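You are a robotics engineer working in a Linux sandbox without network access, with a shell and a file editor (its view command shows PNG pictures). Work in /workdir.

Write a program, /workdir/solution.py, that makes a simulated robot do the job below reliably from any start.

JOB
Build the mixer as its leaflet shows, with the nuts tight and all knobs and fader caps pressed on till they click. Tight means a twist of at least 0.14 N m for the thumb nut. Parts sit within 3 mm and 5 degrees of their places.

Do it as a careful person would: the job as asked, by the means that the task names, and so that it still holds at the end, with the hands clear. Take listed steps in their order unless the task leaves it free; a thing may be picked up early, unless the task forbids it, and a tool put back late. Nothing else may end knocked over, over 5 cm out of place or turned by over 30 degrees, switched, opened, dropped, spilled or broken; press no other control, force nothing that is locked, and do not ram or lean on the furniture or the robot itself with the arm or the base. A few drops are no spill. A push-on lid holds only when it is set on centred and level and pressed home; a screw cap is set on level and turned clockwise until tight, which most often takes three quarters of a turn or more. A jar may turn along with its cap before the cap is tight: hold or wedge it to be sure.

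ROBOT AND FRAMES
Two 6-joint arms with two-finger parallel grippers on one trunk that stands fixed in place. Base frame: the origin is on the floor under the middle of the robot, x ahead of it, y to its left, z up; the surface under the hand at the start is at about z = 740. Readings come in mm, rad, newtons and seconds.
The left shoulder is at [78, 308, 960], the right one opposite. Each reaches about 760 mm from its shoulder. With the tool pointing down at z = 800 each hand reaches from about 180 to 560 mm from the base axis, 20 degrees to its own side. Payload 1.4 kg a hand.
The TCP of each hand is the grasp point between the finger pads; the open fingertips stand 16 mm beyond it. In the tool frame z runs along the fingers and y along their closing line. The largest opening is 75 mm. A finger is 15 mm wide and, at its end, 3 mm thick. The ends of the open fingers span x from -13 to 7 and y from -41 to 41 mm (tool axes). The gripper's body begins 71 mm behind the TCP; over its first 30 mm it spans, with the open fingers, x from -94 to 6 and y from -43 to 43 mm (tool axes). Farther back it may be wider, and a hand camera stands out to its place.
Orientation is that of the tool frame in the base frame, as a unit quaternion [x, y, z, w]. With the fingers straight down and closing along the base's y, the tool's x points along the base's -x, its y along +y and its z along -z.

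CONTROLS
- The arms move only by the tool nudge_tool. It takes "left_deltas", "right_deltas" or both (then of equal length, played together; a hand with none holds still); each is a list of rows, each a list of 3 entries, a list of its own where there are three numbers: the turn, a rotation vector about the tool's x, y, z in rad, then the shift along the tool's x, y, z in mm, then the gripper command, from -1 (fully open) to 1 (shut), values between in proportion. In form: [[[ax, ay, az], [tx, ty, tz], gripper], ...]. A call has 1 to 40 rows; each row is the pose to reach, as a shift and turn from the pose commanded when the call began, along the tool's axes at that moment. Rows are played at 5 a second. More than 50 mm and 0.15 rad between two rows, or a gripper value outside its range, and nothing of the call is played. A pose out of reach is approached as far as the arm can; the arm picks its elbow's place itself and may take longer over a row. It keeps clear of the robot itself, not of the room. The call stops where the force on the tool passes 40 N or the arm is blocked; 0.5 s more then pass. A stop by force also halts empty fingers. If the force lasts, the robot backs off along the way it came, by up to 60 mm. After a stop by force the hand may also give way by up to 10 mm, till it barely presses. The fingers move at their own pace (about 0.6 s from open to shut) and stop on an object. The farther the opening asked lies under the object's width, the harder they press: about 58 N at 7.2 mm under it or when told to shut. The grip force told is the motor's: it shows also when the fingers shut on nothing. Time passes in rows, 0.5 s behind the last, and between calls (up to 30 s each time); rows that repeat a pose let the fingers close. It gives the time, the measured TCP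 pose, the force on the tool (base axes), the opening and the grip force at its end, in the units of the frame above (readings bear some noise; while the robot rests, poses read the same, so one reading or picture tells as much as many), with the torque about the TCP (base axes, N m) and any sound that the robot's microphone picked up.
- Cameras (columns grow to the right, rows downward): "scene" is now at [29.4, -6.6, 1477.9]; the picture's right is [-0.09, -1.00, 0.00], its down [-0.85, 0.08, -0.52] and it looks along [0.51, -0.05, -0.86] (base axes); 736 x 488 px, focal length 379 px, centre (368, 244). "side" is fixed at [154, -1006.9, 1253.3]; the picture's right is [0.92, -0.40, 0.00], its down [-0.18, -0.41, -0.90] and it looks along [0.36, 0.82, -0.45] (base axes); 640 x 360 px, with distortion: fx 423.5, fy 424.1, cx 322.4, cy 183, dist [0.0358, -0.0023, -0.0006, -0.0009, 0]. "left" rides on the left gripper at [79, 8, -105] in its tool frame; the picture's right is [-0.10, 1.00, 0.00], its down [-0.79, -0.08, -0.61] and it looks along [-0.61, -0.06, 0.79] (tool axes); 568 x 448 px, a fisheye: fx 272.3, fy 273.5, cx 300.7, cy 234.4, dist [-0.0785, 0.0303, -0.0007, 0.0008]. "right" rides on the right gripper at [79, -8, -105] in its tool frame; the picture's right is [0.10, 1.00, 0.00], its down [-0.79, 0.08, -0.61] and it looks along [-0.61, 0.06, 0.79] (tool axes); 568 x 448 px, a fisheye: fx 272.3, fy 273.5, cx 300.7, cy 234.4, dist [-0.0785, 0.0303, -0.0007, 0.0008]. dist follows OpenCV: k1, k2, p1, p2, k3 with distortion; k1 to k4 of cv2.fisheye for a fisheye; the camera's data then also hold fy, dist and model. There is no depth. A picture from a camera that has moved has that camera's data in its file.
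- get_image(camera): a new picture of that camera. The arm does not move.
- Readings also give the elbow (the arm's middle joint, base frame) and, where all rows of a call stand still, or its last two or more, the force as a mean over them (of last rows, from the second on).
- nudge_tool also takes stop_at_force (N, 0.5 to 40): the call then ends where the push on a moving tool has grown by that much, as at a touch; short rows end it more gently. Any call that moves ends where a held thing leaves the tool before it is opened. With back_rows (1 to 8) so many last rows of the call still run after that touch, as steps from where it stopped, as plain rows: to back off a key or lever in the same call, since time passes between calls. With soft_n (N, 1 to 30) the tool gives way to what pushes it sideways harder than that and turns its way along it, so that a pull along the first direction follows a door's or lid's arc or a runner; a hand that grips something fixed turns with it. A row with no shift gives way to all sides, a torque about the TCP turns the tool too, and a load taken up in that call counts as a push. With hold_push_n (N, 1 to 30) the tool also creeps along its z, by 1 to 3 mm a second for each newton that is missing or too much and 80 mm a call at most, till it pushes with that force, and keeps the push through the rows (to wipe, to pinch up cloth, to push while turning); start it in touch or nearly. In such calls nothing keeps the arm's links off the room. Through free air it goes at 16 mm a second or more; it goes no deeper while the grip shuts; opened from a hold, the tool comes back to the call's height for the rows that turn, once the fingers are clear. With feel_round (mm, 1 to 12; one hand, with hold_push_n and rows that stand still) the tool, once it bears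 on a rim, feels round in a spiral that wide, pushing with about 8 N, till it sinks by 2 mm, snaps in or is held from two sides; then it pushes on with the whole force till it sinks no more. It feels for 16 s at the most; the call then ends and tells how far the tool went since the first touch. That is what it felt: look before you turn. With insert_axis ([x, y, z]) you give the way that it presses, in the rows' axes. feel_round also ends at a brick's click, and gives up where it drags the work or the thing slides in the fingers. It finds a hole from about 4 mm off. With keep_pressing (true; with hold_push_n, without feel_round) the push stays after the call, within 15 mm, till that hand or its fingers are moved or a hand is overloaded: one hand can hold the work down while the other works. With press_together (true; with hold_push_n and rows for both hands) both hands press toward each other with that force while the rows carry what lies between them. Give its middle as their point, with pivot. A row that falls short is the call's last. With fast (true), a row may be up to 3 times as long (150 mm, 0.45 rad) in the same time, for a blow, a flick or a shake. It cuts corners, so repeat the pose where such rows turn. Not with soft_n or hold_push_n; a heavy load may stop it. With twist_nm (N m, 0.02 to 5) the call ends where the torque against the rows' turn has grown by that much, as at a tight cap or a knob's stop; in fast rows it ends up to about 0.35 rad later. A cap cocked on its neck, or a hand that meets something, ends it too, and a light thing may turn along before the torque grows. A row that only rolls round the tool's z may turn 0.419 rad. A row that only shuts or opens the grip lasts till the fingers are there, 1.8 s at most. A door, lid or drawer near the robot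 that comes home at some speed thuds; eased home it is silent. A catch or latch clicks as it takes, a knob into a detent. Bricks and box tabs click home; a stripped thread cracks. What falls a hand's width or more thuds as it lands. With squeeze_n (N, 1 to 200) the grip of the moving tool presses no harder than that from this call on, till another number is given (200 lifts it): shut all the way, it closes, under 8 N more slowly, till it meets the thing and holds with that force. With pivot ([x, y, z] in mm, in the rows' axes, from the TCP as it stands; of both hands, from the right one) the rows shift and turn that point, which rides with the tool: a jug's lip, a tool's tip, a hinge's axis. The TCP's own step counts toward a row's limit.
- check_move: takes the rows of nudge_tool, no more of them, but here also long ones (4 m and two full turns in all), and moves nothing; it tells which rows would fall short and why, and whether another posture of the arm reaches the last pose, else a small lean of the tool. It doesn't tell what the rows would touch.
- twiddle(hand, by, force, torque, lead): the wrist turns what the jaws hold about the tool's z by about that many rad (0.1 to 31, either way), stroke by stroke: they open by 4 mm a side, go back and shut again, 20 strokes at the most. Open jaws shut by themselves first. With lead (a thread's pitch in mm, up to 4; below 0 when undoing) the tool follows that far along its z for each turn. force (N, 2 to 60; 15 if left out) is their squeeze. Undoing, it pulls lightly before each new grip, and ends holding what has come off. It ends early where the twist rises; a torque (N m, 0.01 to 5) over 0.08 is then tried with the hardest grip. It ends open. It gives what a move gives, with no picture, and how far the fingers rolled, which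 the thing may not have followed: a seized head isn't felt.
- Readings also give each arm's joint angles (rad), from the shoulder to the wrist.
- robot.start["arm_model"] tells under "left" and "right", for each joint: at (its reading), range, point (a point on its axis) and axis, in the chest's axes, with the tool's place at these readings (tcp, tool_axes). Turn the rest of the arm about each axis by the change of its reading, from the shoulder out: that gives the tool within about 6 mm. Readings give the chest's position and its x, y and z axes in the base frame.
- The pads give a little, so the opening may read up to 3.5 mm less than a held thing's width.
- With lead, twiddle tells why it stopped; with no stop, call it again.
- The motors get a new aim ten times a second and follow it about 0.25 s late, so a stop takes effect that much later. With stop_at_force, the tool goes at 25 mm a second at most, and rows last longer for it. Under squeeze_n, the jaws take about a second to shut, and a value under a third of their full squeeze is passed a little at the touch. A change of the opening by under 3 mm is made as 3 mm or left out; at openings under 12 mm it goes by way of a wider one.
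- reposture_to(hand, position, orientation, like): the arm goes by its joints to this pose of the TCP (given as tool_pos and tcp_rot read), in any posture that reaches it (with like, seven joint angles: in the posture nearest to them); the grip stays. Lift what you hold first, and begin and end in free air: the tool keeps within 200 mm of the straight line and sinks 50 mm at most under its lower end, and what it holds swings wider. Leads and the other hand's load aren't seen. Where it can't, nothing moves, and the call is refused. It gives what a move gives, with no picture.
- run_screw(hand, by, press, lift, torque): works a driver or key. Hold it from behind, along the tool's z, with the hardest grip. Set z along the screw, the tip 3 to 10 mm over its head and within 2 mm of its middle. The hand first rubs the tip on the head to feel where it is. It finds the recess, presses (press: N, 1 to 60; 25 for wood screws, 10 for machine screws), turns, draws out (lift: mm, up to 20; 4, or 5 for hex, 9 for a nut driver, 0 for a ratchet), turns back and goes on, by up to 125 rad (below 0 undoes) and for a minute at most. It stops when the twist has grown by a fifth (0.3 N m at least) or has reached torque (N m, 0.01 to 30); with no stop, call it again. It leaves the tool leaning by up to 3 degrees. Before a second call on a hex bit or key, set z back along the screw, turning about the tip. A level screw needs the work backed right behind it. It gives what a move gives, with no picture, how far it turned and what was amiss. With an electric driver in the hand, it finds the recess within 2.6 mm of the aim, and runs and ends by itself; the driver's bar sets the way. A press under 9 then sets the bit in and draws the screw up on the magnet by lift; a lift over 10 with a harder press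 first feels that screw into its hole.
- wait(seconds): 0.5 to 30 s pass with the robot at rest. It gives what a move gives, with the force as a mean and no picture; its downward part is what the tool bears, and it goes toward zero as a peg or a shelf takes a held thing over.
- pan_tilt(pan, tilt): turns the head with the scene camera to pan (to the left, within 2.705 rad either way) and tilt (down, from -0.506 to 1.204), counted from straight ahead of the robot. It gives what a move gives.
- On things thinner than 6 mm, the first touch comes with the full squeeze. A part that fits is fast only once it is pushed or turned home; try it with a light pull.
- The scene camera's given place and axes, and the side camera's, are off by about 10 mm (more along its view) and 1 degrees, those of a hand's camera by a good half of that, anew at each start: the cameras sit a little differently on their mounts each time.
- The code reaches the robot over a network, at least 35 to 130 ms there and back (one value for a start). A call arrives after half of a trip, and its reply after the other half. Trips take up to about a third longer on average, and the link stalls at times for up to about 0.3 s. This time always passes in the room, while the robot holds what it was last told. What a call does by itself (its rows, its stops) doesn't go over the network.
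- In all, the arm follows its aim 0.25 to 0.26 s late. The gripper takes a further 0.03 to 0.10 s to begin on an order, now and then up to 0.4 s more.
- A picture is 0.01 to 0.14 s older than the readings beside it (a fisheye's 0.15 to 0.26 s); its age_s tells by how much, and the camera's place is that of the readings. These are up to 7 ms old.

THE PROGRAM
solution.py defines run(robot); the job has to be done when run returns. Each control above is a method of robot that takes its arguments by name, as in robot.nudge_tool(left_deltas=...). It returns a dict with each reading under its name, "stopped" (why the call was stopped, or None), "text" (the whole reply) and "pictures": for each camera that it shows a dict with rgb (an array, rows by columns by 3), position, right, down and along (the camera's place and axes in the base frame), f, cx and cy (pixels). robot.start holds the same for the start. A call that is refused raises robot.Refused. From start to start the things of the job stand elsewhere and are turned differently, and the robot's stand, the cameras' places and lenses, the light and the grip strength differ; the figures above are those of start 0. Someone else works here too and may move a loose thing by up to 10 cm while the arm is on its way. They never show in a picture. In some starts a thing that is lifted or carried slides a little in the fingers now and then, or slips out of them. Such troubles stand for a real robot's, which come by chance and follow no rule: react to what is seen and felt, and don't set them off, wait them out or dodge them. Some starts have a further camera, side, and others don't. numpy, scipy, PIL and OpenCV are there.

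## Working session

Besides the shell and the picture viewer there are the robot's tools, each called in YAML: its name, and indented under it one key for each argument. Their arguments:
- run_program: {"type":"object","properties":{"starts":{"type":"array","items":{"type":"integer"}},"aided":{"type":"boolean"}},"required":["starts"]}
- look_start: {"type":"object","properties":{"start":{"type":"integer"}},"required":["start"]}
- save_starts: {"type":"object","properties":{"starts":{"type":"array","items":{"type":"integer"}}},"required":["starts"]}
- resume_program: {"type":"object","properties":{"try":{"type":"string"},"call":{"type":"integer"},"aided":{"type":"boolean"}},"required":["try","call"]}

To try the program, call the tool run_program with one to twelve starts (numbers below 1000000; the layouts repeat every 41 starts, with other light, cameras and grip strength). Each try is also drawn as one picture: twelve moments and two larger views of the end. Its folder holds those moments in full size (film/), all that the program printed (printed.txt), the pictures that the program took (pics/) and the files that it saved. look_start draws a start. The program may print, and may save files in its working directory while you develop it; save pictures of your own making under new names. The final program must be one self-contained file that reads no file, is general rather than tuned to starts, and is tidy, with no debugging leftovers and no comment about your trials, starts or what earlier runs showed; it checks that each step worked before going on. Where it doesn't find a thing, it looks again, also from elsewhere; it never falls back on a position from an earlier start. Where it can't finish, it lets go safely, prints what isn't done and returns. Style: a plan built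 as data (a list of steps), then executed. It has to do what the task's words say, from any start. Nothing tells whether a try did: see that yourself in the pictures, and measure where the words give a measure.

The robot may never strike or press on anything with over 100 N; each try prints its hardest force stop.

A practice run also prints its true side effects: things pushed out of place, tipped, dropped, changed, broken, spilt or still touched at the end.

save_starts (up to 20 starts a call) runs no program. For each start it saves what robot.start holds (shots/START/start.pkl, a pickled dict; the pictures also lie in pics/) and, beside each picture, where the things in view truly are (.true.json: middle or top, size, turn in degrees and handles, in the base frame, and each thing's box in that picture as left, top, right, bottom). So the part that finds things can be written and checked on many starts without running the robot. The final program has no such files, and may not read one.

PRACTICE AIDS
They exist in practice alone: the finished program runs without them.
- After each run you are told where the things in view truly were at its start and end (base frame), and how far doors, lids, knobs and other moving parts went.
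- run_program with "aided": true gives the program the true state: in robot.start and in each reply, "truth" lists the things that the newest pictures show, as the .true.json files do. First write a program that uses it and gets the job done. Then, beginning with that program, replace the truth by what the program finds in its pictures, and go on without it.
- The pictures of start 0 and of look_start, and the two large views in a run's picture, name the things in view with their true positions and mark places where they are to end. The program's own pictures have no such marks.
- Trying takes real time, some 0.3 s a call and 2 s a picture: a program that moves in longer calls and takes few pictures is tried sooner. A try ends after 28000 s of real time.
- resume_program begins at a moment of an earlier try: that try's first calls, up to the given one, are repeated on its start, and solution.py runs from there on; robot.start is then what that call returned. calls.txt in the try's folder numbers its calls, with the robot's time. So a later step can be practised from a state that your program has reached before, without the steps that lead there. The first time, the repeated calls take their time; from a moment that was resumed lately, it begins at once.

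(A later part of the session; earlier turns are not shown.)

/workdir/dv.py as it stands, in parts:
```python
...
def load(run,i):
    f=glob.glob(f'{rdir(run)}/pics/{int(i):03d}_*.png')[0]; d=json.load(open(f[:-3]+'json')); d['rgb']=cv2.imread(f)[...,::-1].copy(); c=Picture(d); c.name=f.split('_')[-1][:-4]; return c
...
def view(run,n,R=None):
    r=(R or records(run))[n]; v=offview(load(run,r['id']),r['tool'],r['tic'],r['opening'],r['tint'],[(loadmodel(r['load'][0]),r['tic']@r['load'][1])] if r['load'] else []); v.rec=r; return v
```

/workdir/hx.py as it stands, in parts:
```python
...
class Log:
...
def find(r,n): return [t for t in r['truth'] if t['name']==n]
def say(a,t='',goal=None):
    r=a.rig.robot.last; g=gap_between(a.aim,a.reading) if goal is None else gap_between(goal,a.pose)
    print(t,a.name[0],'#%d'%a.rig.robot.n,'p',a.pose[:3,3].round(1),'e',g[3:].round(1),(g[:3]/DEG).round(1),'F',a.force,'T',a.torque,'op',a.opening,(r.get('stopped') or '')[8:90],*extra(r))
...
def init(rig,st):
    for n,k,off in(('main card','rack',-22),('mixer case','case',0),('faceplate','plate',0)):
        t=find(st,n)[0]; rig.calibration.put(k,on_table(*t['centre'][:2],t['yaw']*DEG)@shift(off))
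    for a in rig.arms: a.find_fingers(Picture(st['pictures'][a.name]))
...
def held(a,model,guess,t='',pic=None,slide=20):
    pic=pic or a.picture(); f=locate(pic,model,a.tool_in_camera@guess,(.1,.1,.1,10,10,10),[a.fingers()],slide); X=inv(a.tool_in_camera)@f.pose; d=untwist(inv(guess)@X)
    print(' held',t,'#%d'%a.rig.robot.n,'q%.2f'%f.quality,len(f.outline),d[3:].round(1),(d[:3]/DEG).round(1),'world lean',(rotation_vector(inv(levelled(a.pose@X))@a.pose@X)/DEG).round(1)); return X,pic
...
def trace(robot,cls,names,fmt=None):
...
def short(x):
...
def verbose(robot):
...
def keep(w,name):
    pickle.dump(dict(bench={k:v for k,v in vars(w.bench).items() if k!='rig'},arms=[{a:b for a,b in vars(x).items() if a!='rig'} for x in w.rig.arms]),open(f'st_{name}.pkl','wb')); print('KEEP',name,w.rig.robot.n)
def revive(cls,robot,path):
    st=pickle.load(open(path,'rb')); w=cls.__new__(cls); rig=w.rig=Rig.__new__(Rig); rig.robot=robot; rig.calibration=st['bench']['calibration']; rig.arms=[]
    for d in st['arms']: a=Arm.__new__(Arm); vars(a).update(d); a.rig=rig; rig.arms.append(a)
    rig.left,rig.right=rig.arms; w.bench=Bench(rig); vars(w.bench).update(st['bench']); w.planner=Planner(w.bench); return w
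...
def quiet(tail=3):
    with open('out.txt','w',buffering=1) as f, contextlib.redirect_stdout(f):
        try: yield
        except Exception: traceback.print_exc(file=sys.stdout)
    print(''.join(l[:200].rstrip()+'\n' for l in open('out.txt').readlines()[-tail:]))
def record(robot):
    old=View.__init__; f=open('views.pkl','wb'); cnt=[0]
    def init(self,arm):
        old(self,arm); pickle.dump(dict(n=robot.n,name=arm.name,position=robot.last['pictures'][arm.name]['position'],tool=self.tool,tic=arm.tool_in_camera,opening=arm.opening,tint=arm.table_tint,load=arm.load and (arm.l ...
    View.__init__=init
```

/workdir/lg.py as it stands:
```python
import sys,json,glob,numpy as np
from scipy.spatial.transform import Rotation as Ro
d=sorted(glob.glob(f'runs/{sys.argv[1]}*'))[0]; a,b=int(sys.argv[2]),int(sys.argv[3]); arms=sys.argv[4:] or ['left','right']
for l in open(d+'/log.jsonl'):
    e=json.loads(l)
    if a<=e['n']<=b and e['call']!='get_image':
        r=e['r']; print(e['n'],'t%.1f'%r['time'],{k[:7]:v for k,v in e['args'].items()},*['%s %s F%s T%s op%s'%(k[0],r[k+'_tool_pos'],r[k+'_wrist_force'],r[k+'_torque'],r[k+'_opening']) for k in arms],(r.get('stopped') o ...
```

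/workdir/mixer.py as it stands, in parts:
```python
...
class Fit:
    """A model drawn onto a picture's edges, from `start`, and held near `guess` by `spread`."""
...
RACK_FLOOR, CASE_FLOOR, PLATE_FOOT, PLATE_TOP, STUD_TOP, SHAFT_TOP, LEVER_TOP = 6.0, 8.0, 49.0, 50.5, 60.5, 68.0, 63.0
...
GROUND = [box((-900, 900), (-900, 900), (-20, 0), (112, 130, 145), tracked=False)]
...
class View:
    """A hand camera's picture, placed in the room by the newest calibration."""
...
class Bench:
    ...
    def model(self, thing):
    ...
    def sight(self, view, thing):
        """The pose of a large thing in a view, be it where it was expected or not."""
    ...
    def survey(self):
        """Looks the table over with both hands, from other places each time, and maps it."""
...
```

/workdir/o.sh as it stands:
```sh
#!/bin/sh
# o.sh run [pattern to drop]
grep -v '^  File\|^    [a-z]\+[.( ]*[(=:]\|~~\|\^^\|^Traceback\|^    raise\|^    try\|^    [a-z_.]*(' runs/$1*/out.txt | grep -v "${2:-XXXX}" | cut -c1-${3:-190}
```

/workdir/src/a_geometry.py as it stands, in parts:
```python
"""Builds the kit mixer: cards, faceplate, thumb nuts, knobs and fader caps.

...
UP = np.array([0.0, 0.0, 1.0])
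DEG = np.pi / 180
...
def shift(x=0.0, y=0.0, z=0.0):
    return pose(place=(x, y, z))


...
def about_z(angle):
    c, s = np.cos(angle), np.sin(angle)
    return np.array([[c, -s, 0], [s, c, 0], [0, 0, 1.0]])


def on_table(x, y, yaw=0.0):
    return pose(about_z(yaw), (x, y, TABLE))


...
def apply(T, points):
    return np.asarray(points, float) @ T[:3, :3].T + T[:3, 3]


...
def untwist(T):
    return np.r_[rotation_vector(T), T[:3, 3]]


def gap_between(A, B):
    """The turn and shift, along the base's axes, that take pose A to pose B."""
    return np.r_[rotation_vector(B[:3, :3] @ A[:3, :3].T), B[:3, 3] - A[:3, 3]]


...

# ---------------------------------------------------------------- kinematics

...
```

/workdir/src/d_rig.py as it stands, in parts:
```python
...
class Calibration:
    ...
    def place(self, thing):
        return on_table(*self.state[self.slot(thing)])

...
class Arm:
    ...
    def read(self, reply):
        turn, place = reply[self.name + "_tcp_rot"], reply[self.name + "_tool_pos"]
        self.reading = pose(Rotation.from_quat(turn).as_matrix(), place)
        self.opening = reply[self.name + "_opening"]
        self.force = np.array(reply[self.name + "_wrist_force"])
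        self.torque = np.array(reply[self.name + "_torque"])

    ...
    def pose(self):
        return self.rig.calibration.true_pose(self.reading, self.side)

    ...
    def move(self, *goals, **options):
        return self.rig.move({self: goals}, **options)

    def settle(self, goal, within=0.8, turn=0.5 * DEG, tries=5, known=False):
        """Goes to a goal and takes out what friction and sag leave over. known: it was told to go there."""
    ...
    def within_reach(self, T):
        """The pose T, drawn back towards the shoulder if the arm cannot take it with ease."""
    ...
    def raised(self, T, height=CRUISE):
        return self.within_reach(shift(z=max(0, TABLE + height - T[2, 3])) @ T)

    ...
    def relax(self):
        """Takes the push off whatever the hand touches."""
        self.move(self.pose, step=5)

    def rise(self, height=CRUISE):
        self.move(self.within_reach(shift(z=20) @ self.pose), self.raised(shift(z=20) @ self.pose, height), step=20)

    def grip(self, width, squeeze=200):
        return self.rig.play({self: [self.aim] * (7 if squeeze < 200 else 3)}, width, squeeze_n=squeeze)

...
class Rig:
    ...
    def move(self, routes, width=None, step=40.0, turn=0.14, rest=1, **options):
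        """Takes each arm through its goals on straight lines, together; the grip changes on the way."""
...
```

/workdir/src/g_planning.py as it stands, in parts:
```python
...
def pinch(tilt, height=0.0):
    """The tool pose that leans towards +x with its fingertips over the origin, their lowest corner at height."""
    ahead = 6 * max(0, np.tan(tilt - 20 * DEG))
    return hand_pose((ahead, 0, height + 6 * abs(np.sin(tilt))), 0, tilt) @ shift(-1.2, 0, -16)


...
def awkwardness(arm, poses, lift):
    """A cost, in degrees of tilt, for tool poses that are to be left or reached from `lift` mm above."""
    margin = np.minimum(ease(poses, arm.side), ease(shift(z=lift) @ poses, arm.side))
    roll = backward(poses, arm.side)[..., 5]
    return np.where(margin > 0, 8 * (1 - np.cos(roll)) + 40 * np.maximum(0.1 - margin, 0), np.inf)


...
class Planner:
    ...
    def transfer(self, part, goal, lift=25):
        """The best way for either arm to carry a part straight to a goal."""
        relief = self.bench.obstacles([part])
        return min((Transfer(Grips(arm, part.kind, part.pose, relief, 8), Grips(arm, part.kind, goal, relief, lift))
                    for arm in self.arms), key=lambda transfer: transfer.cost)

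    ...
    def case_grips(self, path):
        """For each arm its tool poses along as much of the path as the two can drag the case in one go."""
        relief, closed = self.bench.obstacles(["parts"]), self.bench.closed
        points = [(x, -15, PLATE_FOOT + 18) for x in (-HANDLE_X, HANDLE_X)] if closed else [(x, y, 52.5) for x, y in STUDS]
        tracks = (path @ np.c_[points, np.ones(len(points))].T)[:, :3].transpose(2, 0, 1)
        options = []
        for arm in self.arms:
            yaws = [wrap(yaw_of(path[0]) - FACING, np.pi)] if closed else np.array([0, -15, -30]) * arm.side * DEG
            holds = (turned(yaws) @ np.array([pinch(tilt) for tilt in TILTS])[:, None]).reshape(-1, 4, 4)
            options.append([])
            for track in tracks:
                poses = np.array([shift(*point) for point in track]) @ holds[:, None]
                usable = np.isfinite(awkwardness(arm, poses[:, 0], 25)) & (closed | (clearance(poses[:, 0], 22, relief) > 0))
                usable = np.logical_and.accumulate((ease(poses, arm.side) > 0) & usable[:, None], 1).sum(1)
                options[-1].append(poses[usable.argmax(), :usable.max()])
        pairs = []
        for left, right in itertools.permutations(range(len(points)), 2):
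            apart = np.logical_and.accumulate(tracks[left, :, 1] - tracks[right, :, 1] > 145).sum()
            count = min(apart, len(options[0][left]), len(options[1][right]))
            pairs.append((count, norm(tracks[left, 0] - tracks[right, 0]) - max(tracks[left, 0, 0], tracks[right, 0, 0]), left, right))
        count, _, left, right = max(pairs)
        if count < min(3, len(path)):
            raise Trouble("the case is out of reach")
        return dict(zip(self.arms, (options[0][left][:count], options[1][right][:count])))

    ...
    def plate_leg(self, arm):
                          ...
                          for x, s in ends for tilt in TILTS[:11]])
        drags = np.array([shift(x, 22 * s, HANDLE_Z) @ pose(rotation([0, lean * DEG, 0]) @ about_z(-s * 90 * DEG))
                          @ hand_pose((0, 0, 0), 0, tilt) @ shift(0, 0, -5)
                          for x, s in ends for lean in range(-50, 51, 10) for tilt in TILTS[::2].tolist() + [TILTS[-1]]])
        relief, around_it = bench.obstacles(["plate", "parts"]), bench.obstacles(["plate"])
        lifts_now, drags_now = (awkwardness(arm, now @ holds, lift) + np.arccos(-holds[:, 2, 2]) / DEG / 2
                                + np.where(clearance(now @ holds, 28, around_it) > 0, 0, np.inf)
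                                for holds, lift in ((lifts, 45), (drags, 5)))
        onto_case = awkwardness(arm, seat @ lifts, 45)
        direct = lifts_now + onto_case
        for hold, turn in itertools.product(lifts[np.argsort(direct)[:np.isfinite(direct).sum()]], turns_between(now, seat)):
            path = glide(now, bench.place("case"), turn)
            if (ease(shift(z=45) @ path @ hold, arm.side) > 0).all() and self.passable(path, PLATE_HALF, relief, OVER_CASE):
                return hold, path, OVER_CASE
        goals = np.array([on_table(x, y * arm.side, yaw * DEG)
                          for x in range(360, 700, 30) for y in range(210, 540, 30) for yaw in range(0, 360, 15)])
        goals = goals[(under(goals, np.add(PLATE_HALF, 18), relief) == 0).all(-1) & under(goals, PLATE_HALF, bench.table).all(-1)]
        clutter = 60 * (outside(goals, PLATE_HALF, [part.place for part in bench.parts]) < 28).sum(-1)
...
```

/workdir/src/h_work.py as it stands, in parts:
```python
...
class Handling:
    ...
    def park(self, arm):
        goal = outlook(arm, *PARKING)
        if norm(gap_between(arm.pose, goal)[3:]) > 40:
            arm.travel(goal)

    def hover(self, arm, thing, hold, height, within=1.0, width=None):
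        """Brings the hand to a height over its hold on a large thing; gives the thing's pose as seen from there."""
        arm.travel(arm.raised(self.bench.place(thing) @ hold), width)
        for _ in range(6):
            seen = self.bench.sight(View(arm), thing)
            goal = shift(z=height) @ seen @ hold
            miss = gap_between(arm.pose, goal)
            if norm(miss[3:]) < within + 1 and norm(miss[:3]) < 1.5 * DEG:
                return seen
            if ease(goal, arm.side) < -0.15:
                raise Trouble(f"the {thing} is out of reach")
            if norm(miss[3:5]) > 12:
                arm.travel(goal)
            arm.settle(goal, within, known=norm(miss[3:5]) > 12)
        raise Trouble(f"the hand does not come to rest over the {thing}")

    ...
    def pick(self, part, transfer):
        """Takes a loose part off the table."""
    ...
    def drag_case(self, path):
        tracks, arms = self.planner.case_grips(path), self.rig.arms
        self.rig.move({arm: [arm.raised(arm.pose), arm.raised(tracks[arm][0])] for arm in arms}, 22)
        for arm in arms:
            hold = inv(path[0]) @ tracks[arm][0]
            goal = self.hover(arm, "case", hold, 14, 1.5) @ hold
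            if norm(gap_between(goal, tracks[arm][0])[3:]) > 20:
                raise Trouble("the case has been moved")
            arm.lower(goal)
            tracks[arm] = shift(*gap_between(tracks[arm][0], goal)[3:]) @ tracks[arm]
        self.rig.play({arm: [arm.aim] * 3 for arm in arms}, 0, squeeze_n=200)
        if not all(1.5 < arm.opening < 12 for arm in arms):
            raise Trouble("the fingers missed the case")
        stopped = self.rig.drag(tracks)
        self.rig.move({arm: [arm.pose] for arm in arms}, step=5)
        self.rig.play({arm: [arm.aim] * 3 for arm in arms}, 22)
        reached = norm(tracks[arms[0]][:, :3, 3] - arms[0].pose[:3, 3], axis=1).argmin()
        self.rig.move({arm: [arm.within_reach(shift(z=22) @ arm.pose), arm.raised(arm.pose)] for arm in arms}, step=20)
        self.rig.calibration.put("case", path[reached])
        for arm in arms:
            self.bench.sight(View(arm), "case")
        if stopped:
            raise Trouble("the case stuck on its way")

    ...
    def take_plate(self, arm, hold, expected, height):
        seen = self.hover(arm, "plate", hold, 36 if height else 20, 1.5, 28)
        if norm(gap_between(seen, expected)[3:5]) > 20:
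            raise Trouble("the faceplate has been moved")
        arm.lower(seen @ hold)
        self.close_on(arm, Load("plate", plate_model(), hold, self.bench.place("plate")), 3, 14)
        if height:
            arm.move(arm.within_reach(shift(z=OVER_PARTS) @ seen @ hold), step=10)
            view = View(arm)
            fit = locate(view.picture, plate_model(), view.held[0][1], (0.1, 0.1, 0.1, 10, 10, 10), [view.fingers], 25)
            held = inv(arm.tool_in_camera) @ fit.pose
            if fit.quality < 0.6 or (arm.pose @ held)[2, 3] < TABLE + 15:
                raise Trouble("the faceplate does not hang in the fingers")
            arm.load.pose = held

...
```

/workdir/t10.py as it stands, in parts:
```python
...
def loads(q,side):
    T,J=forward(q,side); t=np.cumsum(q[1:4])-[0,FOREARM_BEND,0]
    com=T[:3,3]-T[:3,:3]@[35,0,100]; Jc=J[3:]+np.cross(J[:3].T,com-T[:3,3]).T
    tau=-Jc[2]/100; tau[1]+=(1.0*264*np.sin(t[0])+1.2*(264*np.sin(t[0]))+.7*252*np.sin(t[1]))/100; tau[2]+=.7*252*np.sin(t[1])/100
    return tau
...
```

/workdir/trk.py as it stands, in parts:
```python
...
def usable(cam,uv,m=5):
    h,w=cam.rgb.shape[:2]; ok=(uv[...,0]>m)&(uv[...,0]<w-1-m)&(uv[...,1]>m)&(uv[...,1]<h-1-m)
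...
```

```bash
cd /workdir; python3 lg.py 020_start10 108 112 | cut -c1-330; python3 lg.py 020_start10 157 160| cut -c1-330; python3 lg.py 020_start10 207 210| cut -c1-330; ./o.sh 020_start4 | grep -B22 'take_plate RAISED' | cut -c1-140; ls runs/020_start10/film
```

```text
108 t175.1 {'right_d': 2} l [571.9, 137.9, 806.9] F[-1.0, 0.6, 0.7] T[0.02, -0.02, 0.0] op21.7 r [663.2, -119.4, 813.1] F[6.3, 2.4, 0.4] T[-0.02, 0.04, -0.02] op22.4 
109 t176.5 {'left_de': 3, 'right_d': 3, 'squeeze': 200} l [571.7, 137.7, 806.8] F[-1.3, 0.1, 2.6] T[0.0, 0.03, -0.01] op4.9 r [663.2, -120.6, 812.9] F[6.2, 1.9, 0.8] T[-0.04, 0.18, -0.04] op4.9 
110 t180.2 {'left_de': 33, 'right_d': 33} l [479.4, 138.8, 804.4] F[0.4, -0.5, 1.8] T[0.12, 0.02, 0.1] op5.3 r [548.5, -122.5, 810.6] F[-11.6, -4.6, 7.0] T[0.1, -0.09, -0.03] op5.3 stopped in row 15 (left hand): the force on the tool passed 
111 t181.4 {'left_de': 2, 'right_d': 2} l [479.2, 137.9, 804.4] F[-0.2, 0.5, 1.9] T[0.05, 0.07, -0.07] op4.9 r [548.5, -122.9, 810.3] F[-8.5, -3.0, 7.0] T[0.11, -0.06, -0.02] op4.9 
112 t182.9 {'left_de': 3, 'right_d': 3} l [480.2, 138.2, 804.9] F[-3.2, 0.4, 1.4] T[-0.01, -0.02, -0.04] op22.0 r [555.3, -119.4, 812.9] F[-0.5, -0.4, 1.9] T[-0.02, 0.02, 0.01] op22.0 
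157 t249.4 {'right_d': 2} l [478.3, 135.1, 801.7] F[-0.8, -0.4, 1.1] T[0.03, 0.06, -0.03] op22.0 r [552.3, -122.6, 812.4] F[-3.9, -0.2, -0.6] T[0.01, 0.0, -0.02] op22.0 
158 t250.9 {'left_de': 3, 'right_d': 3, 'squeeze': 200} l [478.7, 135.2, 801.7] F[-1.5, 0.9, 2.6] T[-0.09, 0.03, -0.09] op4.9 r [552.2, -122.5, 812.3] F[1.0, -0.7, 1.4] T[0.03, 0.08, 0.02] op4.9 
159 t252.8 {'left_de': 24, 'right_d': 24} l [483.2, 136.8, 801.7] F[-4.0, 0.0, 4.3] T[-0.04, -0.04, 0.05] op4.9 r [549.3, -123.7, 812.0] F[-5.2, -2.6, 0.1] T[0.16, -0.14, 0.0] op4.9 stopped in row 6 (left hand): the force on the tool passed i
160 t254.1 {'left_de': 3, 'right_d': 3} l [483.3, 136.9, 801.5] F[-8.5, 1.7, 6.7] T[-0.16, -0.18, 0.04] op4.9 r [548.9, -123.5, 811.6] F[-2.9, -0.9, 1.1] T[0.08, -0.04, 0.05] op4.9 
207 t319.7 {'right_d': 2} l [481.9, 136.4, 806.5] F[-1.3, 0.3, 0.6] T[-0.02, 0.05, -0.03] op22.0 r [549.5, -126.1, 811.9] F[-1.9, -1.1, -0.2] T[0.0, -0.02, 0.0] op22.0 
208 t321.2 {'left_de': 3, 'right_d': 3, 'squeeze': 200} l [481.9, 136.7, 806.2] F[0.9, 0.9, 2.2] T[-0.08, 0.18, -0.04] op4.9 r [549.6, -125.2, 811.9] F[0.0, -0.1, 2.2] T[0.0, 0.04, 0.04] op4.9 
209 t325.8 {'left_de': 22, 'right_d': 22} l [522.3, 146.4, 806.7] F[7.4, -2.1, 7.1] T[0.34, 0.1, -0.01] op4.9 r [435.6, -107.6, 810.5] F[-3.2, -1.8, 2.5] T[0.1, 0.05, 0.03] op5.3 stopped in row 19 (left hand): the force on the tool passed 
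210 t326.8 {'left_de': 2, 'right_d': 2} l [522.4, 144.8, 806.6] F[-5.4, 2.8, 4.6] T[0.11, -0.18, -0.03] op4.9 r [435.4, -107.5, 809.8] F[-2.3, -1.2, 6.3] T[0.2, 0.04, 0.02] op5.3 
    see case l #191 q0.75 1526  mis1 jump [-0.   0.1] res [-0.3 -0.3 -0.1] [-0.2  0.1 -0. ]
card 2 0.73 [-0.66 -0.18 -0.23  0.18 -1.34  0.54]
[166-191] fit_card 2 -> 
    see rack l #193 q0.89 586  mis1 jump [0.1 0. ] res [ 0.6  0.3 -0.1] [ 0.1 -0.1 -0.1]
    see rack l #196 q0.88 806  mis0 jump [0.2 0.1] res [ 0.5  0.3 -0.1] [-0. -0.  0.]
[191-196] hover L(op26.1) rack (22.0,-6.7,44.7;90.0) 44 -> (659.1,284.0,739.9;-89.1)
[198-199] close_on L(op1.0) card 0.40 4 -> 
    see case l #202 q0.76 1340  mis2 jump [0.1 0.1] res [-0.4  0.4 -0.4] [-0.   0.2  0. ]
    see case l #207 q0.74 1333  mis1 jump [-0. -0.] res [-0.3 -0.   0.1] [-0.   0.2 -0. ]
[200-207] hover L(op1.0) case (69.0,-6.7,46.7;90.0) 42 0.80 -> (513.0,-2.1,740.1;-90.0)
[200-212] slide_in L(op26.0) case (69.0,0.0,8.0;0.0) -> 
    see case l #213 q0.74 1461  mis1 jump [0.1 0.2] res [0.1 0.6 0.1] [-0.   0.1  0. ]
card 3 0.69 [ 0.19 -1.44  0.1   0.97  1.02 -0.78]
[191-213] fit_card 3 -> 
KEEP cards 213
    see plate r #216 q0.99 372  mis5 jump [1. 0.] res [ 1.1 -0.2  0.7] [0.1 0.1 0. ]
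    see plate r #222 q0.96 340  mis4 jump [ 0.5 -0.1] res [ 1.3 -0.5 -1.1] [ 0.   0.1 -0. ]
    see plate r #228 q0.95 339  mis8 jump [ 0.3 -0.4] res [ 0.8 -1.8 -1.8] [-0.2  0.2 -0.2]
    see plate r #234 q0.96 338  mis14 jump [-0.5 -0.9] res [-1.  -2.8 -1.6] [-0.1  0.2 -0.3]
    see plate r #240 q0.96 341  mis17 jump [-1.1 -1.1] res [-2.7 -3.  -1.3] [-0.1  0.2 -0.2]
    see plate r #246 q0.97 341  mis24 jump [-1.5 -1.3] res [-3.7 -3.2 -0.9] [-0.   0.1 -0.1]
[214-251] hover RAISED Trouble('the hand does not come to rest over the plate')
[214-251] take_plate RAISED Trouble('the hand does not come to rest over the plate')
00_0s.png
01_16s.png
02_48s.png
03_65s.png
04_85s.png
05_104s.png
06_132s.png
07_160s.png
08_191s.png
09_236s.png
10_277s.png
11_331s.png
```

View /workdir/runs/020_start10/film.png

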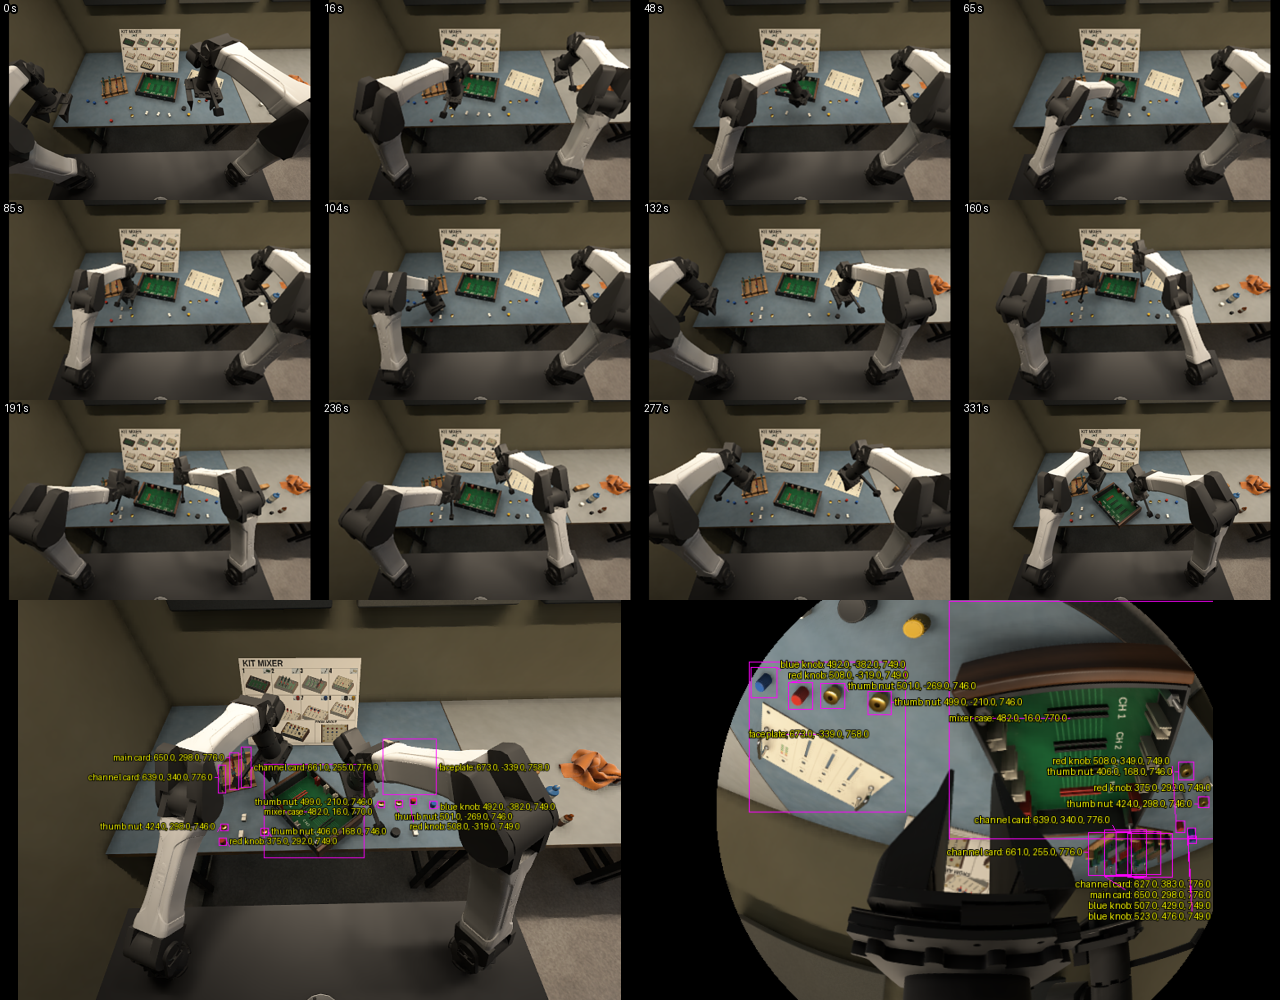

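```bash
cd /workdir; python3 lg.py 020_start4 214 240 right | cut -c1-200; python3 - <<'E'
import json
for l in open('/workdir/runs/020_start4/log.jsonl'):
    e=json.loads(l)
    if e['n'] in (216,222,228,246,286): print(e['n'],e['r']['right_joint angles'])
E
./o.sh 020_start4 | grep -B8 'take_plate R(op7'
```

```text
214 t339.0 {'left_de': 23} r [328.1, -405.0, 946.5] F[0.5, -0.5, -0.1] T[-0.01, -0.02, -0.02] op22.1 
215 t343.4 {'right_d': 19} r [656.4, -461.1, 867.7] F[-4.1, 2.5, 0.4] T[0.02, 0.0, -0.01] op28.1 
217 t344.9 {'right_d': 3} r [660.6, -463.2, 796.8] F[-6.7, 3.9, 4.0] T[-0.02, 0.05, -0.07] op28.0 
218 t345.9 {'right_d': 2} r [661.1, -463.1, 797.1] F[2.2, -1.6, 1.4] T[-0.06, 0.09, -0.04] op28.0 
219 t346.9 {'right_d': 2} r [660.9, -463.5, 796.7] F[0.3, 0.1, 2.3] T[-0.03, 0.0, 0.0] op28.0 
220 t347.9 {'right_d': 2} r [661.2, -463.0, 796.6] F[1.7, -0.8, 3.8] T[0.0, 0.01, 0.05] op27.9 
221 t348.9 {'right_d': 2} r [661.2, -463.1, 796.0] F[-0.8, 1.5, 1.8] T[0.02, -0.06, 0.0] op27.9 
223 t350.2 {'right_d': 2} r [662.1, -462.4, 795.1] F[-3.5, 2.5, 3.1] T[0.01, -0.04, 0.01] op27.9 
224 t351.2 {'right_d': 2} r [662.2, -462.7, 794.6] F[1.8, -1.7, 3.2] T[-0.08, 0.06, -0.03] op27.8 
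225 t352.2 {'right_d': 2} r [662.3, -463.4, 794.2] F[2.0, -1.8, 3.6] T[-0.01, 0.01, -0.03] op27.7 
226 t353.3 {'right_d': 2} r [662.1, -463.8, 794.1] F[-1.1, 1.1, 4.4] T[0.0, -0.05, -0.01] op27.8 
227 t354.3 {'right_d': 2} r [662.0, -463.7, 794.1] F[-0.2, 1.3, 4.2] T[0.0, -0.09, 0.01] op27.7 
229 t355.6 {'right_d': 2} r [661.4, -464.0, 794.1] F[3.8, -0.9, 4.6] T[-0.05, 0.03, -0.03] op27.6 
230 t356.6 {'right_d': 2} r [661.3, -464.5, 794.4] F[5.0, -1.1, 4.4] T[0.06, -0.01, 0.0] op27.7 
231 t357.6 {'right_d': 2} r [660.8, -464.8, 794.3] F[5.1, -0.2, 3.2] T[0.02, -0.05, 0.01] op27.7 
232 t358.6 {'right_d': 2} r [660.0, -464.8, 793.9] F[-1.5, 2.5, 6.8] T[0.01, -0.03, 0.0] op27.7 
233 t359.6 {'right_d': 2} r [659.6, -464.9, 794.0] F[1.1, 0.7, 4.9] T[-0.04, -0.01, -0.04] op27.6 
235 t360.9 {'right_d': 2} r [658.1, -465.6, 794.0] F[4.9, 0.9, 3.5] T[-0.05, 0.0, -0.05] op27.6 
236 t361.9 {'right_d': 2} r [656.9, -466.5, 793.9] F[-0.7, 4.4, 4.3] T[0.01, -0.1, 0.03] op27.7 
237 t362.9 {'right_d': 2} r [656.7, -466.3, 794.2] F[4.5, -1.1, 3.7] T[0.03, -0.06, 0.01] op27.6 
238 t363.9 {'right_d': 2} r [656.7, -466.2, 794.2] F[4.3, -0.6, 3.9] T[0.01, -0.05, -0.01] op27.7 
239 t365.0 {'right_d': 2} r [657.0, -466.2, 793.9] F[-0.8, 2.0, 4.1] T[0.04, -0.11, 0.05] op27.7 
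    see plate l #279 q0.94 115  mis9 jump [0.9 0. ] res [-0.9  0.   1.2] [0.  0.2 0. ]
    see plate r #279 q0.92 186  mis18 jump [3.7 0.6] res [ 1.1  1.1 -0.4] [0.2 0.1 0.4]
    see plate r #279 q0.98 186  mis11 jump [ 0.2 -0.2] res [-0.6 -0.7  1.7] [-0.1  0.3  0. ]
nut(446,-233) nut(457,-288) blue(446,-165) red(498,-251) yellow(446,-398) nut(491,202) cap(464,254) blue(492,-189) nut(451,168) cap(487,-351) red(431,308) cap(577,-208) red(541,386) black(48
    see plate r #281 q0.99 393  mis4 jump [ 0.5 -0.1] res [ 1.2 -0.5  1.7] [-0.  -0.1 -0. ]
    see plate r #285 q0.99 385  mis4 jump [ 0.3 -0.2] res [ 1.1 -0.3  1.7] [ 0.  -0.3  0. ]
[279-285] hover R(op28.0) plate (-112.6,24.0,35.3;-10.6) 20 1.50 28 -> (751.3,-420.9,741.7;37.5)
[287-288] close_on R(op7.6) plate 3 14 -> 
[279-288] take_plate R(op7.6) (-112.6,24.0,35.3;-10.6) (749.4,-420.2,740.0;37.4) 0.00 -> Traceback (most recent call last):
  File "<stdin>", line 4, in <module>
KeyError: 'right_joint angles'
```

```bash
cd /workdir; python3 - <<'E'
p='src/a_geometry.py'; s=open(p).read()
s=s.replace('''# ---------------------------------------------------------------- kinematics''','''def backed(T, distance):
    """A tool pose drawn back as steeply upwards as its fingers can leave what lies between them."""
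    way = UP - T[2, 1] * T[:3, 1]
    return shift(*(distance * way / norm(way))) @ T


# ---------------------------------------------------------------- kinematics''')
open(p,'w').write(s)
p='src/d_rig.py'; s=open(p).read()
s=s.replace('''        self.move(self.within_reach(shift(z=20) @ self.pose), self.raised(shift(z=20) @ self.pose, height), step=20)''',
'''        clear = self.within_reach(backed(self.pose, 24))
        self.move(clear, self.raised(clear, height), step=20)''')
open(p,'w').write(s)
p='src/h_work.py'; s=open(p).read()
s=s.replace("            goal = shift(z=height) @ seen @ hold\n","            goal = backed(seen @ hold, height)\n")
s=s.replace('''36 if height else 20, 1.5, 28)''','''36, 1.5, 28)''')
s=s.replace('''            tracks[arm] = shift(*gap_between(tracks[arm][0], goal)[3:]) @ tracks[arm]''','''            tracks[arm] = shift(*gap_between(tracks[arm][0], goal)[3:] + 7 * UP) @ tracks[arm]''')
s=s.replace('''        self.rig.move({arm: [arm.pose] for arm in arms}, step=5)
''','''        self.rig.move({arm: [shift(z=tracks[arm][0, 2, 3] - 7 - arm.pose[2, 3]) @ arm.pose] for arm in arms}, step=5)
''')
open(p,'w').write(s)
p='src/g_planning.py'; s=open(p).read()
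s=s.replace('''                options[-1].append(poses[usable.argmax(), :usable.max()])''','''                best = (usable * holds[:, 2, 2] ** 2).argmax()
                options[-1].append(poses[best, :usable[best]])''')
s=s.replace('''        onto_case = awkwardness(arm, seat @ lifts, 45)
''','''        onto_case = np.where(lifts[:, 0, 3] * arm.side < 0, awkwardness(arm, seat @ lifts, 45), np.inf)
''')
open(p,'w').write(s)
E
sh mk.sh; python3 t17.py | grep -v clear
cat > solution.py <<'E'
import sys; sys.path.insert(0,'/workdir')
from hx import *
def hfit(w,view,case):
    a=view.arm; g=view.held[0][1]
    f=Fit(view.picture,a.load.solids,g,(.03,.03,.03,3,3,3),[view.fingers,(w.bench.model('case')+GROUND,inv(view.camera)@case)],reaches=(6,4,2.5,2),spacing=2.)
    d=untwist(inv(g)@f.pose); print('  held q%.2f'%f.quality,len(f.outline),d[3:].round(1),(d[:3]/DEG).round(1)); return inv(a.tool_in_camera)@f.pose
def tr(robot,name,p):
    ts=find(robot.last,name); t=min(ts,key=lambda t:norm(np.subtract(t['centre'][:2],p[:2]))); c=find(robot.last,'mixer case')[0]
    print('  truth',apply(inv(on_table(*c['centre'][:2],c['yaw']*DEG)),t['centre']).round(1),{k:v for k,v in t.items() if k not in('name','size','box')})
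def run(robot):
  with quiet():
    robot=Log(robot); verbose(robot); record(robot)
    trace(robot,Handling,'hover close_on pick set_down'.split())
    w=revive(Handling,robot,'/workdir/runs/020_start17/st_plate.pkl'); b=w.bench; L,R=w.rig.arms
    for a in w.rig.arms: a.read(robot.start)
    b.survey(); print(*[short(p) for p in b.parts]); w.park(L); w.park(R); keep(w,'plate')
    part=min((p for p in b.parts if p.kind=='nut'),key=lambda p:norm(p.place-(417,-314)))
    seat=shift(111,-76,STUD_TOP); t=w.planner.transfer(part,b.place('case')@seat)
    w.pick(part,t); a=t.arm
    a.load.pose=inv(pinch(0,2.8)); H=lambda yaw:seat@pose(about_z((90+yaw)*DEG))@inv(a.load.pose)
    C=w.hover(a,'case',H(75),10,.6); v=View(a); C=b.sight(v,'case'); X=hfit(w,v,C); a.load.pose=pose(a.load.pose[:3,:3],X[:3,3]); tr(robot,'thumb nut',a.pose[:3,3])
    for k in range(3):
        a.move(shift(z=10)@C@H(75),shift(z=2)@C@H(75),step=4); miss=gap_between(a.pose,shift(z=2)@C@H(75)); say(a,'come',shift(z=2)@C@H(75)); a.trim+=miss
    v=View(a); C=b.sight(v,'case'); hfit(w,v,C); tr(robot,'thumb nut',a.pose[:3,3])
    for z in (0,-2,-4,-6):
        a.move(shift(z=z)@C@H(75),step=2,rest=2); say(a,'down %d'%z,C@H(75))
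    v=View(a); hfit(w,v,C); tr(robot,'thumb nut',a.pose[:3,3])
    z=-6
    for k in range(6):
        for yaw in (45,15,-15,-45):
            a.move(shift(z=z)@C@H(yaw),rest=2); say(a,'turn %d'%yaw,C@H(yaw))
        h=gap_between(C@H(-45),a.pose)[5]; a.relax(); a.grip(28); a.move(shift(z=h)@C@H(15),shift(z=h)@C@H(75)); a.settle(shift(z=h)@C@H(75),1,1*DEG,2,known=True); v=View(a); tr(robot,'thumb nut',a.pose[:3,3])
        a.grip(0,15); say(a,'regrip',C@H(75)); z=h-1
    keep(w,'nut')
E
```

```text
== 1 case (574 107 -79) rack (530 375 -90) plate (542 -284 -98)
   NO SPOT cap (312 -56 46)
  drag 17 of 17 (410 10 -90) goal (410 10 -90) [(array([480., 202.]), 0), (array([515., -17.]), 20)]
  card left 16
  plate [111. -31.  21.] 0 (410 10 -90) 28 88.0
  2s
== 4 case (679 -20 -95) rack (657 283 -89) plate (764 -413 39)
  drag 16 of 16 (510 0 -90) goal (510 0 -90) [(array([608.,  98.]), 32), (array([ 588., -123.]), 24)]
  card left 32
  plate [-112.   25.   35.] 41 (630 -420 90) 14 0.0
  plate [111.  35.  22.] 16 (660 -390 165) 20 45.0
  plate [111. -32.  21.] 4 (510 0 -90) 36 88.0
  1s
== 7 case (590 11 -89) rack (571 294 -93) plate (740 -411 -95)
  drag 13 of 13 (450 0 -90) goal (450 0 -90) [(array([511., 121.]), 8), (array([ 515., -101.]), 8)]
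  card left 20
  plate [-110.  -26.   34.] 49 (600 -390 -105) 13 0.0
  plate [111. -34.  22.] 12 (450 0 -90) 36 88.0
  1s
== 10 case (617 -3 75) rack (644 312 -76) plate (665 -348 -118)
  drag 30 of 59 (520 0 0) goal (470 0 -90) [(array([566., 128.]), 52), (array([ 654., -130.]), 40)]
  drag 32 of 32 (470 0 -90) goal (470 0 -90) [(array([403.,  76.]), 32), (array([625., -76.]), 36)]
  card left 32
  plate [111. -36.  22.] 20 (470 0 -90) 35 88.0
  1s
== 12 case (561 -39 -84) rack (512 255 -81) plate (580 -367 -107)
  drag 15 of 15 (410 0 -90) goal (410 0 -90) [(array([474.,  63.]), 4), (array([ 499., -158.]), 0)]
  card left 16
  plate [111. -33.  22.] 8 (410 0 -90) 35 88.0
  1s
== 13 case (618 -112 -96) rack (604 230 -126) plate (661 -418 -15)
  drag 19 of 19 (440 0 -90) goal (440 0 -90) [(array([548.,   6.]), 28), (array([ 530., -215.]), 4)]
  card left 16
  plate [-111.  -34.   22.] 12 (570 -390 -105) 24 45.0
  plate [111. -33.  22.] 8 (440 0 -90) 36 88.0
  1s
== 17 case (540 64 -91) rack (525 316 -92) plate (616 -352 -171)
  drag 11 of 11 (440 0 -90) goal (440 0 -90) [(array([468., 176.]), 0), (array([462., -46.]), 4)]
  card left 16
  plate [111. -31.  21.] 0 (440 0 -90) 34 88.0
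  1s
== 24 case (524 -106 90) rack (536 213 -106) plate (557 -455 108)
  drag 29 of 58 (480 -70 178) goal (430 -40 -90) [(array([593.,   7.]), 36), (array([ 442., -219.]), 36)]
  drag 7 of 32 (480 -70 -166) goal (430 -40 -90) [(array([366.,  13.]), 32), (array([ 364., -142.]), 12)]
  drag 28 of 28 (430 -40 -90) goal (430 -40 -90) [(array([564.,  31.]), 28), (array([ 389., -171.]), 12)]
  card left 24
  plate [111.  31.  21.] 0 (570 -450 165) 16 45.0
  plate [111. -31.  21.] 0 (430 -40 -90) 38 88.0
  1s
```

resume_program:
  try: "020_start17"
  call: 265
  aided: true

```text
start 17: the program ran to its end; ended at 559 s after 108 calls; force stops 0; side effects: mx nut2 is still touched; picture: runs/021_start17/film.png
truly, at the start (base frame, mm): mixer case middle [559.0, 60.0, 770.0], turned -91.0 degrees; channel card middle [546.0, 378.0, 776.0], turned -92.0 degrees; channel card middle [542.0, 246.0, 776.0], turned -92.0 degrees; channel card middle [544.0, 334.0, 776.0], turned -92.0 degrees; main card middle [543.0, 290.0, 776.0], turned -92.0 degrees; faceplate middle [632.0, -354.0, 758.0], turned -172.0 degrees; thumb nut middle [389.0, 369.0, 746.0], turned -126.0 degrees; thumb nut middle [570.0, 433.0, 746.0], turned -171.0 degrees; thumb nut middle [417.0, -314.0, 746.0], turned 88.0 degrees; thumb nut middle [460.0, -378.0, 746.0], turned 3.0 degrees; red knob middle [627.0, 451.0, 749.0], turned -26.0 degrees; red knob middle [423.0, 148.0, 749.0], turned 76.0 degrees; red knob middle [421.0, -84.0, 749.0], turned 105.0 degrees; blue knob middle [425.0, 84.0, 749.0], turned 39.0 degrees; blue knob middle [645.0, -167.0, 749.0], turned -52.0 degrees; blue knob middle [384.0, -98.0, 749.0], turned -172.0 degrees
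truly, at the end (base frame, mm): mixer case middle [464.0, 6.0, 770.0], turned -85.0 degrees; channel card middle [458.0, 74.0, 778.0], turned -85.0 degrees; channel card middle [467.0, -17.0, 778.0], turned -84.0 degrees; channel card middle [462.0, 29.0, 778.0], turned -84.0 degrees; main card middle [471.0, -63.0, 778.0], turned -84.0 degrees; faceplate middle [464.0, 6.0, 808.0], turned -85.0 degrees; thumb nut middle [389.0, 369.0, 746.0], turned -126.0 degrees; thumb nut middle [570.0, 433.0, 746.0], turned -171.0 degrees; thumb nut middle [399.0, -112.0, 803.0], turned -153.0 degrees; thumb nut middle [460.0, -378.0, 746.0], turned 3.0 degrees; red knob middle [627.0, 451.0, 749.0], turned -26.0 degrees; red knob middle [388.0, 276.0, 749.0], turned 150.0 degrees; red knob middle [391.0, -187.0, 749.0], turned 45.0 degrees; blue knob middle [417.0, 320.0, 749.0], turned 114.0 degrees; blue knob middle [645.0, -167.0, 749.0], turned -52.0 degrees; blue knob middle [479.0, -190.0, 749.0], turned 173.0 degrees
  truth [111.9 -75.   63. ] {'centre': [399.0, -112.0, 803.0], 'yaw': -153.0, 'tilt': 0, 'foot_top_z': [797.0, 810.0]}
regrip r #108 p [ 380.6 -110.1  813.7] e [-0.5  0.3 -5. ] [0.  0.4 0. ] F [-3.7 -2.2  0.8] T [-0.01 -0.08  0.  ] op 18.4
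KEEP nut 108
```

```bash
cd /workdir; ./o.sh 021 'see ' 200 | sed 's/ F \[/ F[/; s/  */ /g' | tail -62
```

```text
black(424,-232) blue(462,-187) yellow(371,218) red(373,-184) cap(371,-261) red(369,279) nut(444,-375) blue(399,323) nut(401,-312) nut(553,436) nut(371,373) blue(625,-164) cap(368,-383) red(610,453) ca
KEEP plate 22
[28-29] close_on R(op18.0) nut 14.50 22 -> 
[22-30] pick nut(398,-312) T(r,2,w19,tilt0) -> 
[30-42] hover R(op18.0) case (109.8,-75.7,79.3;0.0) 10 0.60 -> (445.5,6.9,741.7;-84.4)
 held q0.60 60 [-0.1 0.1 1.2] [-0.1 -0.3 -0.1]
 truth [113. -74.1 80. ] {'centre': [400.0, -113.0, 820.0], 'yaw': 169.0, 'tilt': 1, 'foot_top_z': [813.0, 827.0]}
come r #44 p [ 381.9 -110.4 822.5] e [ 0.4 -0.1 1.6] [ 0.1 -0. 0.2] F[-0.5 -0.4 0.6] T [ 0.01 -0.01 -0.03] op 18.0 
come r #45 p [ 381.3 -110.4 819.9] e [-0.2 -0.1 -1. ] [ 0.1 -0.2 -0. ] F[-0.1 -0.6 1.2] T [0. 0.02 0.05] op 18.0 
come r #46 p [ 381.2 -109.9 821.5] e [-0.3 0.4 0.5] [-0. -0. -0.] F[-1.9 0.1 0.2] T [-0.04 0. 0.01] op 18.0 
 held q0.59 63 [-0.6 -0.2 0.9] [-0.1 -0.8 -0.1]
 truth [113. -74.1 71. ] {'centre': [400.0, -113.0, 811.0], 'yaw': 169.0, 'tilt': 1, 'foot_top_z': [804.0, 818.0]}
down 0 r #48 p [ 381.4 -110.7 818.9] e [ 0.3 -0.3 0.1] [-0. 0. -0.1] F[-2.8 -0.9 0. ] T [-0.03 -0.04 0.01] op 18.0 
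down -2 r #49 p [ 380.6 -110.9 816.6] e [-0.5 -0.6 -2.1] [-0. 0.2 -0.1] F[-0.6 -0.2 0.7] T [-0.04 0.05 0. ] op 18.0 
down -4 r #50 p [ 380.5 -110.8 815.3] e [-0.6 -0.4 -3.4] [-0. 0.2 -0.1] F[-0.5 0.4 1.8] T [ 0.01 -0.11 -0.01] op 18.0 
down -6 r #51 p [ 380.5 -110.9 814.8] e [-0.6 -0.5 -3.9] [-0.1 0.3 -0.1] F[4.1 3.7 7.2] T [-0.07 -0.09 0. ] op 18.0 
 held q0.70 63 [-0.7 -0.2 3.3] [-0.3 -0.4 -0. ]
 truth [111.9 -75. 65. ] {'centre': [399.0, -112.0, 805.0], 'yaw': 171.0, 'tilt': 0, 'foot_top_z': [798.0, 811.0]}
turn 45 r #53 p [ 380.2 -110.9 814.4] e [-1.5 -0.2 -4.3] [-0.4 0.1 0.2] F[-2.6 -2.2 3.6] T [-0.09 -0.25 0.07] op 18.0 
turn 15 r #54 p [ 380.1 -110.4 814.1] e [-2. 0.9 -4.6] [ 0. 0.5 -0. ] F[-6.5 -1.8 4.4] T [-0.19 -0.17 0.04] op 18.0 
turn -15 r #55 p [ 380. -109.9 814.3] e [-2. 2. -4.4] [0.6 0.7 0. ] F[3.5 1.8 3.4] T [-0.18 0.06 0.07] op 18.0 
turn -45 r #56 p [ 380.3 -109.5 814.2] e [-1.4 3. -4.5] [0.9 0.5 0.2] F[1.2 2.9 3.6] T [-0.28 0.2 0.1 ] op 18.0 
 truth [111.9 -75. 65. ] {'centre': [399.0, -112.0, 805.0], 'yaw': 50.0, 'tilt': 0, 'foot_top_z': [798.0, 811.0]}
regrip r #62 p [ 380. -110.6 814. ] e [-1.1 -0.2 -4.8] [-0.3 0.3 0. ] F[-3.1 -1.9 -0.2] T [ 0.05 -0.07 -0.03] op 18.0 
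turn 45 r #63 p [ 380.2 -110.7 813.7] e [-1.5 0. -5. ] [ 0.1 -0.1 0.3] F[-2.6 -1.2 0.1] T [-0.03 -0.06 0.02] op 17.3 
turn 15 r #64 p [ 379.8 -110.3 813.6] e [-2.2 0.9 -5.1] [0.2 0.1 0.3] F[-2.3 -1.5 0.2] T [ 0.03 -0.1 0.03] op 17.3 
turn -15 r #65 p [ 380.1 -109.8 813.8] e [-1.9 2.2 -4.9] [0.5 0.5 0.1] F[ 0.7 3.7 -0.3] T [-0.13 0. 0.02] op 17.3 
turn -45 r #66 p [ 380. -109.5 813.3] e [-1.7 3.1 -5.4] [ 0.7 -0.1 -0.1] F[3. 2.7 0.7] T [-0.11 0.11 0.02] op 17.3 
 truth [111.9 -75. 64. ] {'centre': [399.0, -112.0, 804.0], 'yaw': -62.0, 'tilt': 0, 'foot_top_z': [798.0, 811.0]}
regrip r #72 p [ 380. -110.1 813.9] e [-1.1 0.2 -4.8] [-0.1 0.1 0.2] F[1.9 1.7 1.4] T [ 0. 0.1 -0.02] op 18.4 
turn 45 r #73 p [ 380.3 -110.8 813.8] e [-1.4 -0.1 -4.9] [-0.2 0.2 0.7] F[-2.8 -2. -0.6] T [-0.04 -0.1 0.05] op 18.4 
turn 15 r #74 p [ 380.1 -110.2 813.6] e [-2. 1. -5.1] [0.1 0.3 0.4] F[2. 2.7 0.8] T [-0.08 0.03 -0.01] op 18.4 
turn -15 r #75 p [ 380.3 -109.6 813. ] e [-1.7 2.4 -5.7] [0.5 0.5 0.4] F[1.4 2.3 1.9] T [-0.11 0.11 0.07] op 18.4 
turn -45 r #76 p [ 380.4 -109.3 813.3] e [-1.3 3.2 -5.4] [0.7 0.3 0.5] F[2.1 2.2 1.3] T [-0.03 0.04 0.07] op 18.4 
 truth [111.9 -75. 64. ] {'centre': [399.0, -112.0, 804.0], 'yaw': 178.0, 'tilt': 0, 'foot_top_z': [797.0, 810.0]}
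regrip r #81 p [ 380.1 -109.9 814.5] e [-1. 0.4 -4.3] [ 0.1 0.1 -0.1] F[2.3 2. 2.2] T [ 0.02 0.09 -0.02] op 18.4 
turn 45 r #82 p [ 381.4 -109.2 814. ] e [-0.3 1.5 -4.7] [ 0.2 -0. 0.3] F[-6.1 -2.9 1.2] T [-0.04 -0.11 0.07] op 17.3 
turn 15 r #83 p [ 381.8 -109.6 814. ] e [-0.2 1.7 -4.8] [ 0.3 -0.1 0.2] F[3.9 2.4 2.6] T [-0.12 0.02 0.05] op 17.3 
turn -15 r #84 p [ 381.8 -110.1 813.8] e [-0.2 1.9 -4.9] [ 0.5 -0.2 0.5] F[3.4 2.3 2.3] T [-0.12 0.07 0.02] op 17.3 
turn -45 r #85 p [ 381.7 -110.5 813.7] e [ 0. 2.1 -5. ] [ 0.6 -0.1 0.5] F[3. 1.8 1.3] T [-0.12 0.04 0.02] op 17.3 
 truth [111.9 -75. 64. ] {'centre': [399.0, -112.0, 804.0], 'yaw': 72.0, 'tilt': 0, 'foot_top_z': [797.0, 810.0]}
regrip r #90 p [ 380. -109.3 814.7] e [-1.1 1. -4. ] [-0.1 0.1 0. ] F[2.5 1.5 0.8] T [0. 0.12 0. ] op 18.4 
turn 45 r #91 p [ 380.6 -110.7 814.2] e [-1.1 -0. -4.5] [-0.3 0.3 0.3] F[-3.7 -1.9 0.6] T [ 0.04 -0.04 0.05] op 18.4 
turn 15 r #92 p [ 380.3 -110.3 814. ] e [-1.8 1. -4.7] [0.1 0.2 0.4] F[0.1 1.5 0.5] T [-0.16 -0.04 0.05] op 18.4 
turn -15 r #93 p [ 380.2 -109.9 814.1] e [-1.8 2.1 -4.6] [0.5 0.5 0.1] F[2. 2.9 1.2] T [-0.14 0.08 0.03] op 18.4 
turn -45 r #94 p [ 380.5 -109.2 813.7] e [-1.2 3.3 -5. ] [0.7 0.2 0.6] F[2.8 2.6 0.2] T [-0.04 0.09 0.03] op 18.4 
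 truth [111.9 -75. 63. ] {'centre': [399.0, -112.0, 803.0], 'yaw': -49.0, 'tilt': 0, 'foot_top_z': [797.0, 810.0]}
regrip r #99 p [ 380.4 -110.6 814.4] e [-0.7 -0.2 -4.4] [-0. 0. 0.] F[-2.4 -2.1 -0.5] T [ 0.03 -0.11 -0.03] op 18.4 
turn 45 r #100 p [ 380.2 -110.7 814.2] e [-1.5 0. -4.5] [-0.2 0.2 0.8] F[-3.3 -1.6 -0.8] T [ 0.02 -0.03 0. ] op 18.4 
turn 15 r #101 p [ 380.3 -110.4 813.7] e [-1.8 0.8 -5. ] [-0. 0.2 0.3] F[-4.1 -0.5 1.2] T [-0.07 -0.05 0. ] op 18.4 
turn -15 r #102 p [ 382. -109.9 813.7] e [-0.1 2.1 -5. ] [0.2 0. 0.3] F[2.9 3.1 2.4] T [-0.12 0. 0.08] op 17.3 
turn -45 r #103 p [ 381.6 -110.3 813.8] e [-0.1 2.2 -4.9] [ 0.3 -0.1 0.5] F[2.9 1.8 0.9] T [-0.05 0.05 0.03] op 17.3 
 truth [111.9 -75. 63. ] {'centre': [399.0, -112.0, 803.0], 'yaw': -153.0, 'tilt': 0, 'foot_top_z': [797.0, 810.0]}
regrip r #108 p [ 380.6 -110.1 813.7] e [-0.5 0.3 -5. ] [0. 0.4 0. ] F[-3.7 -2.2 0.8] T [-0.01 -0.08 0. ] op 18.4 
KEEP nut 108
```

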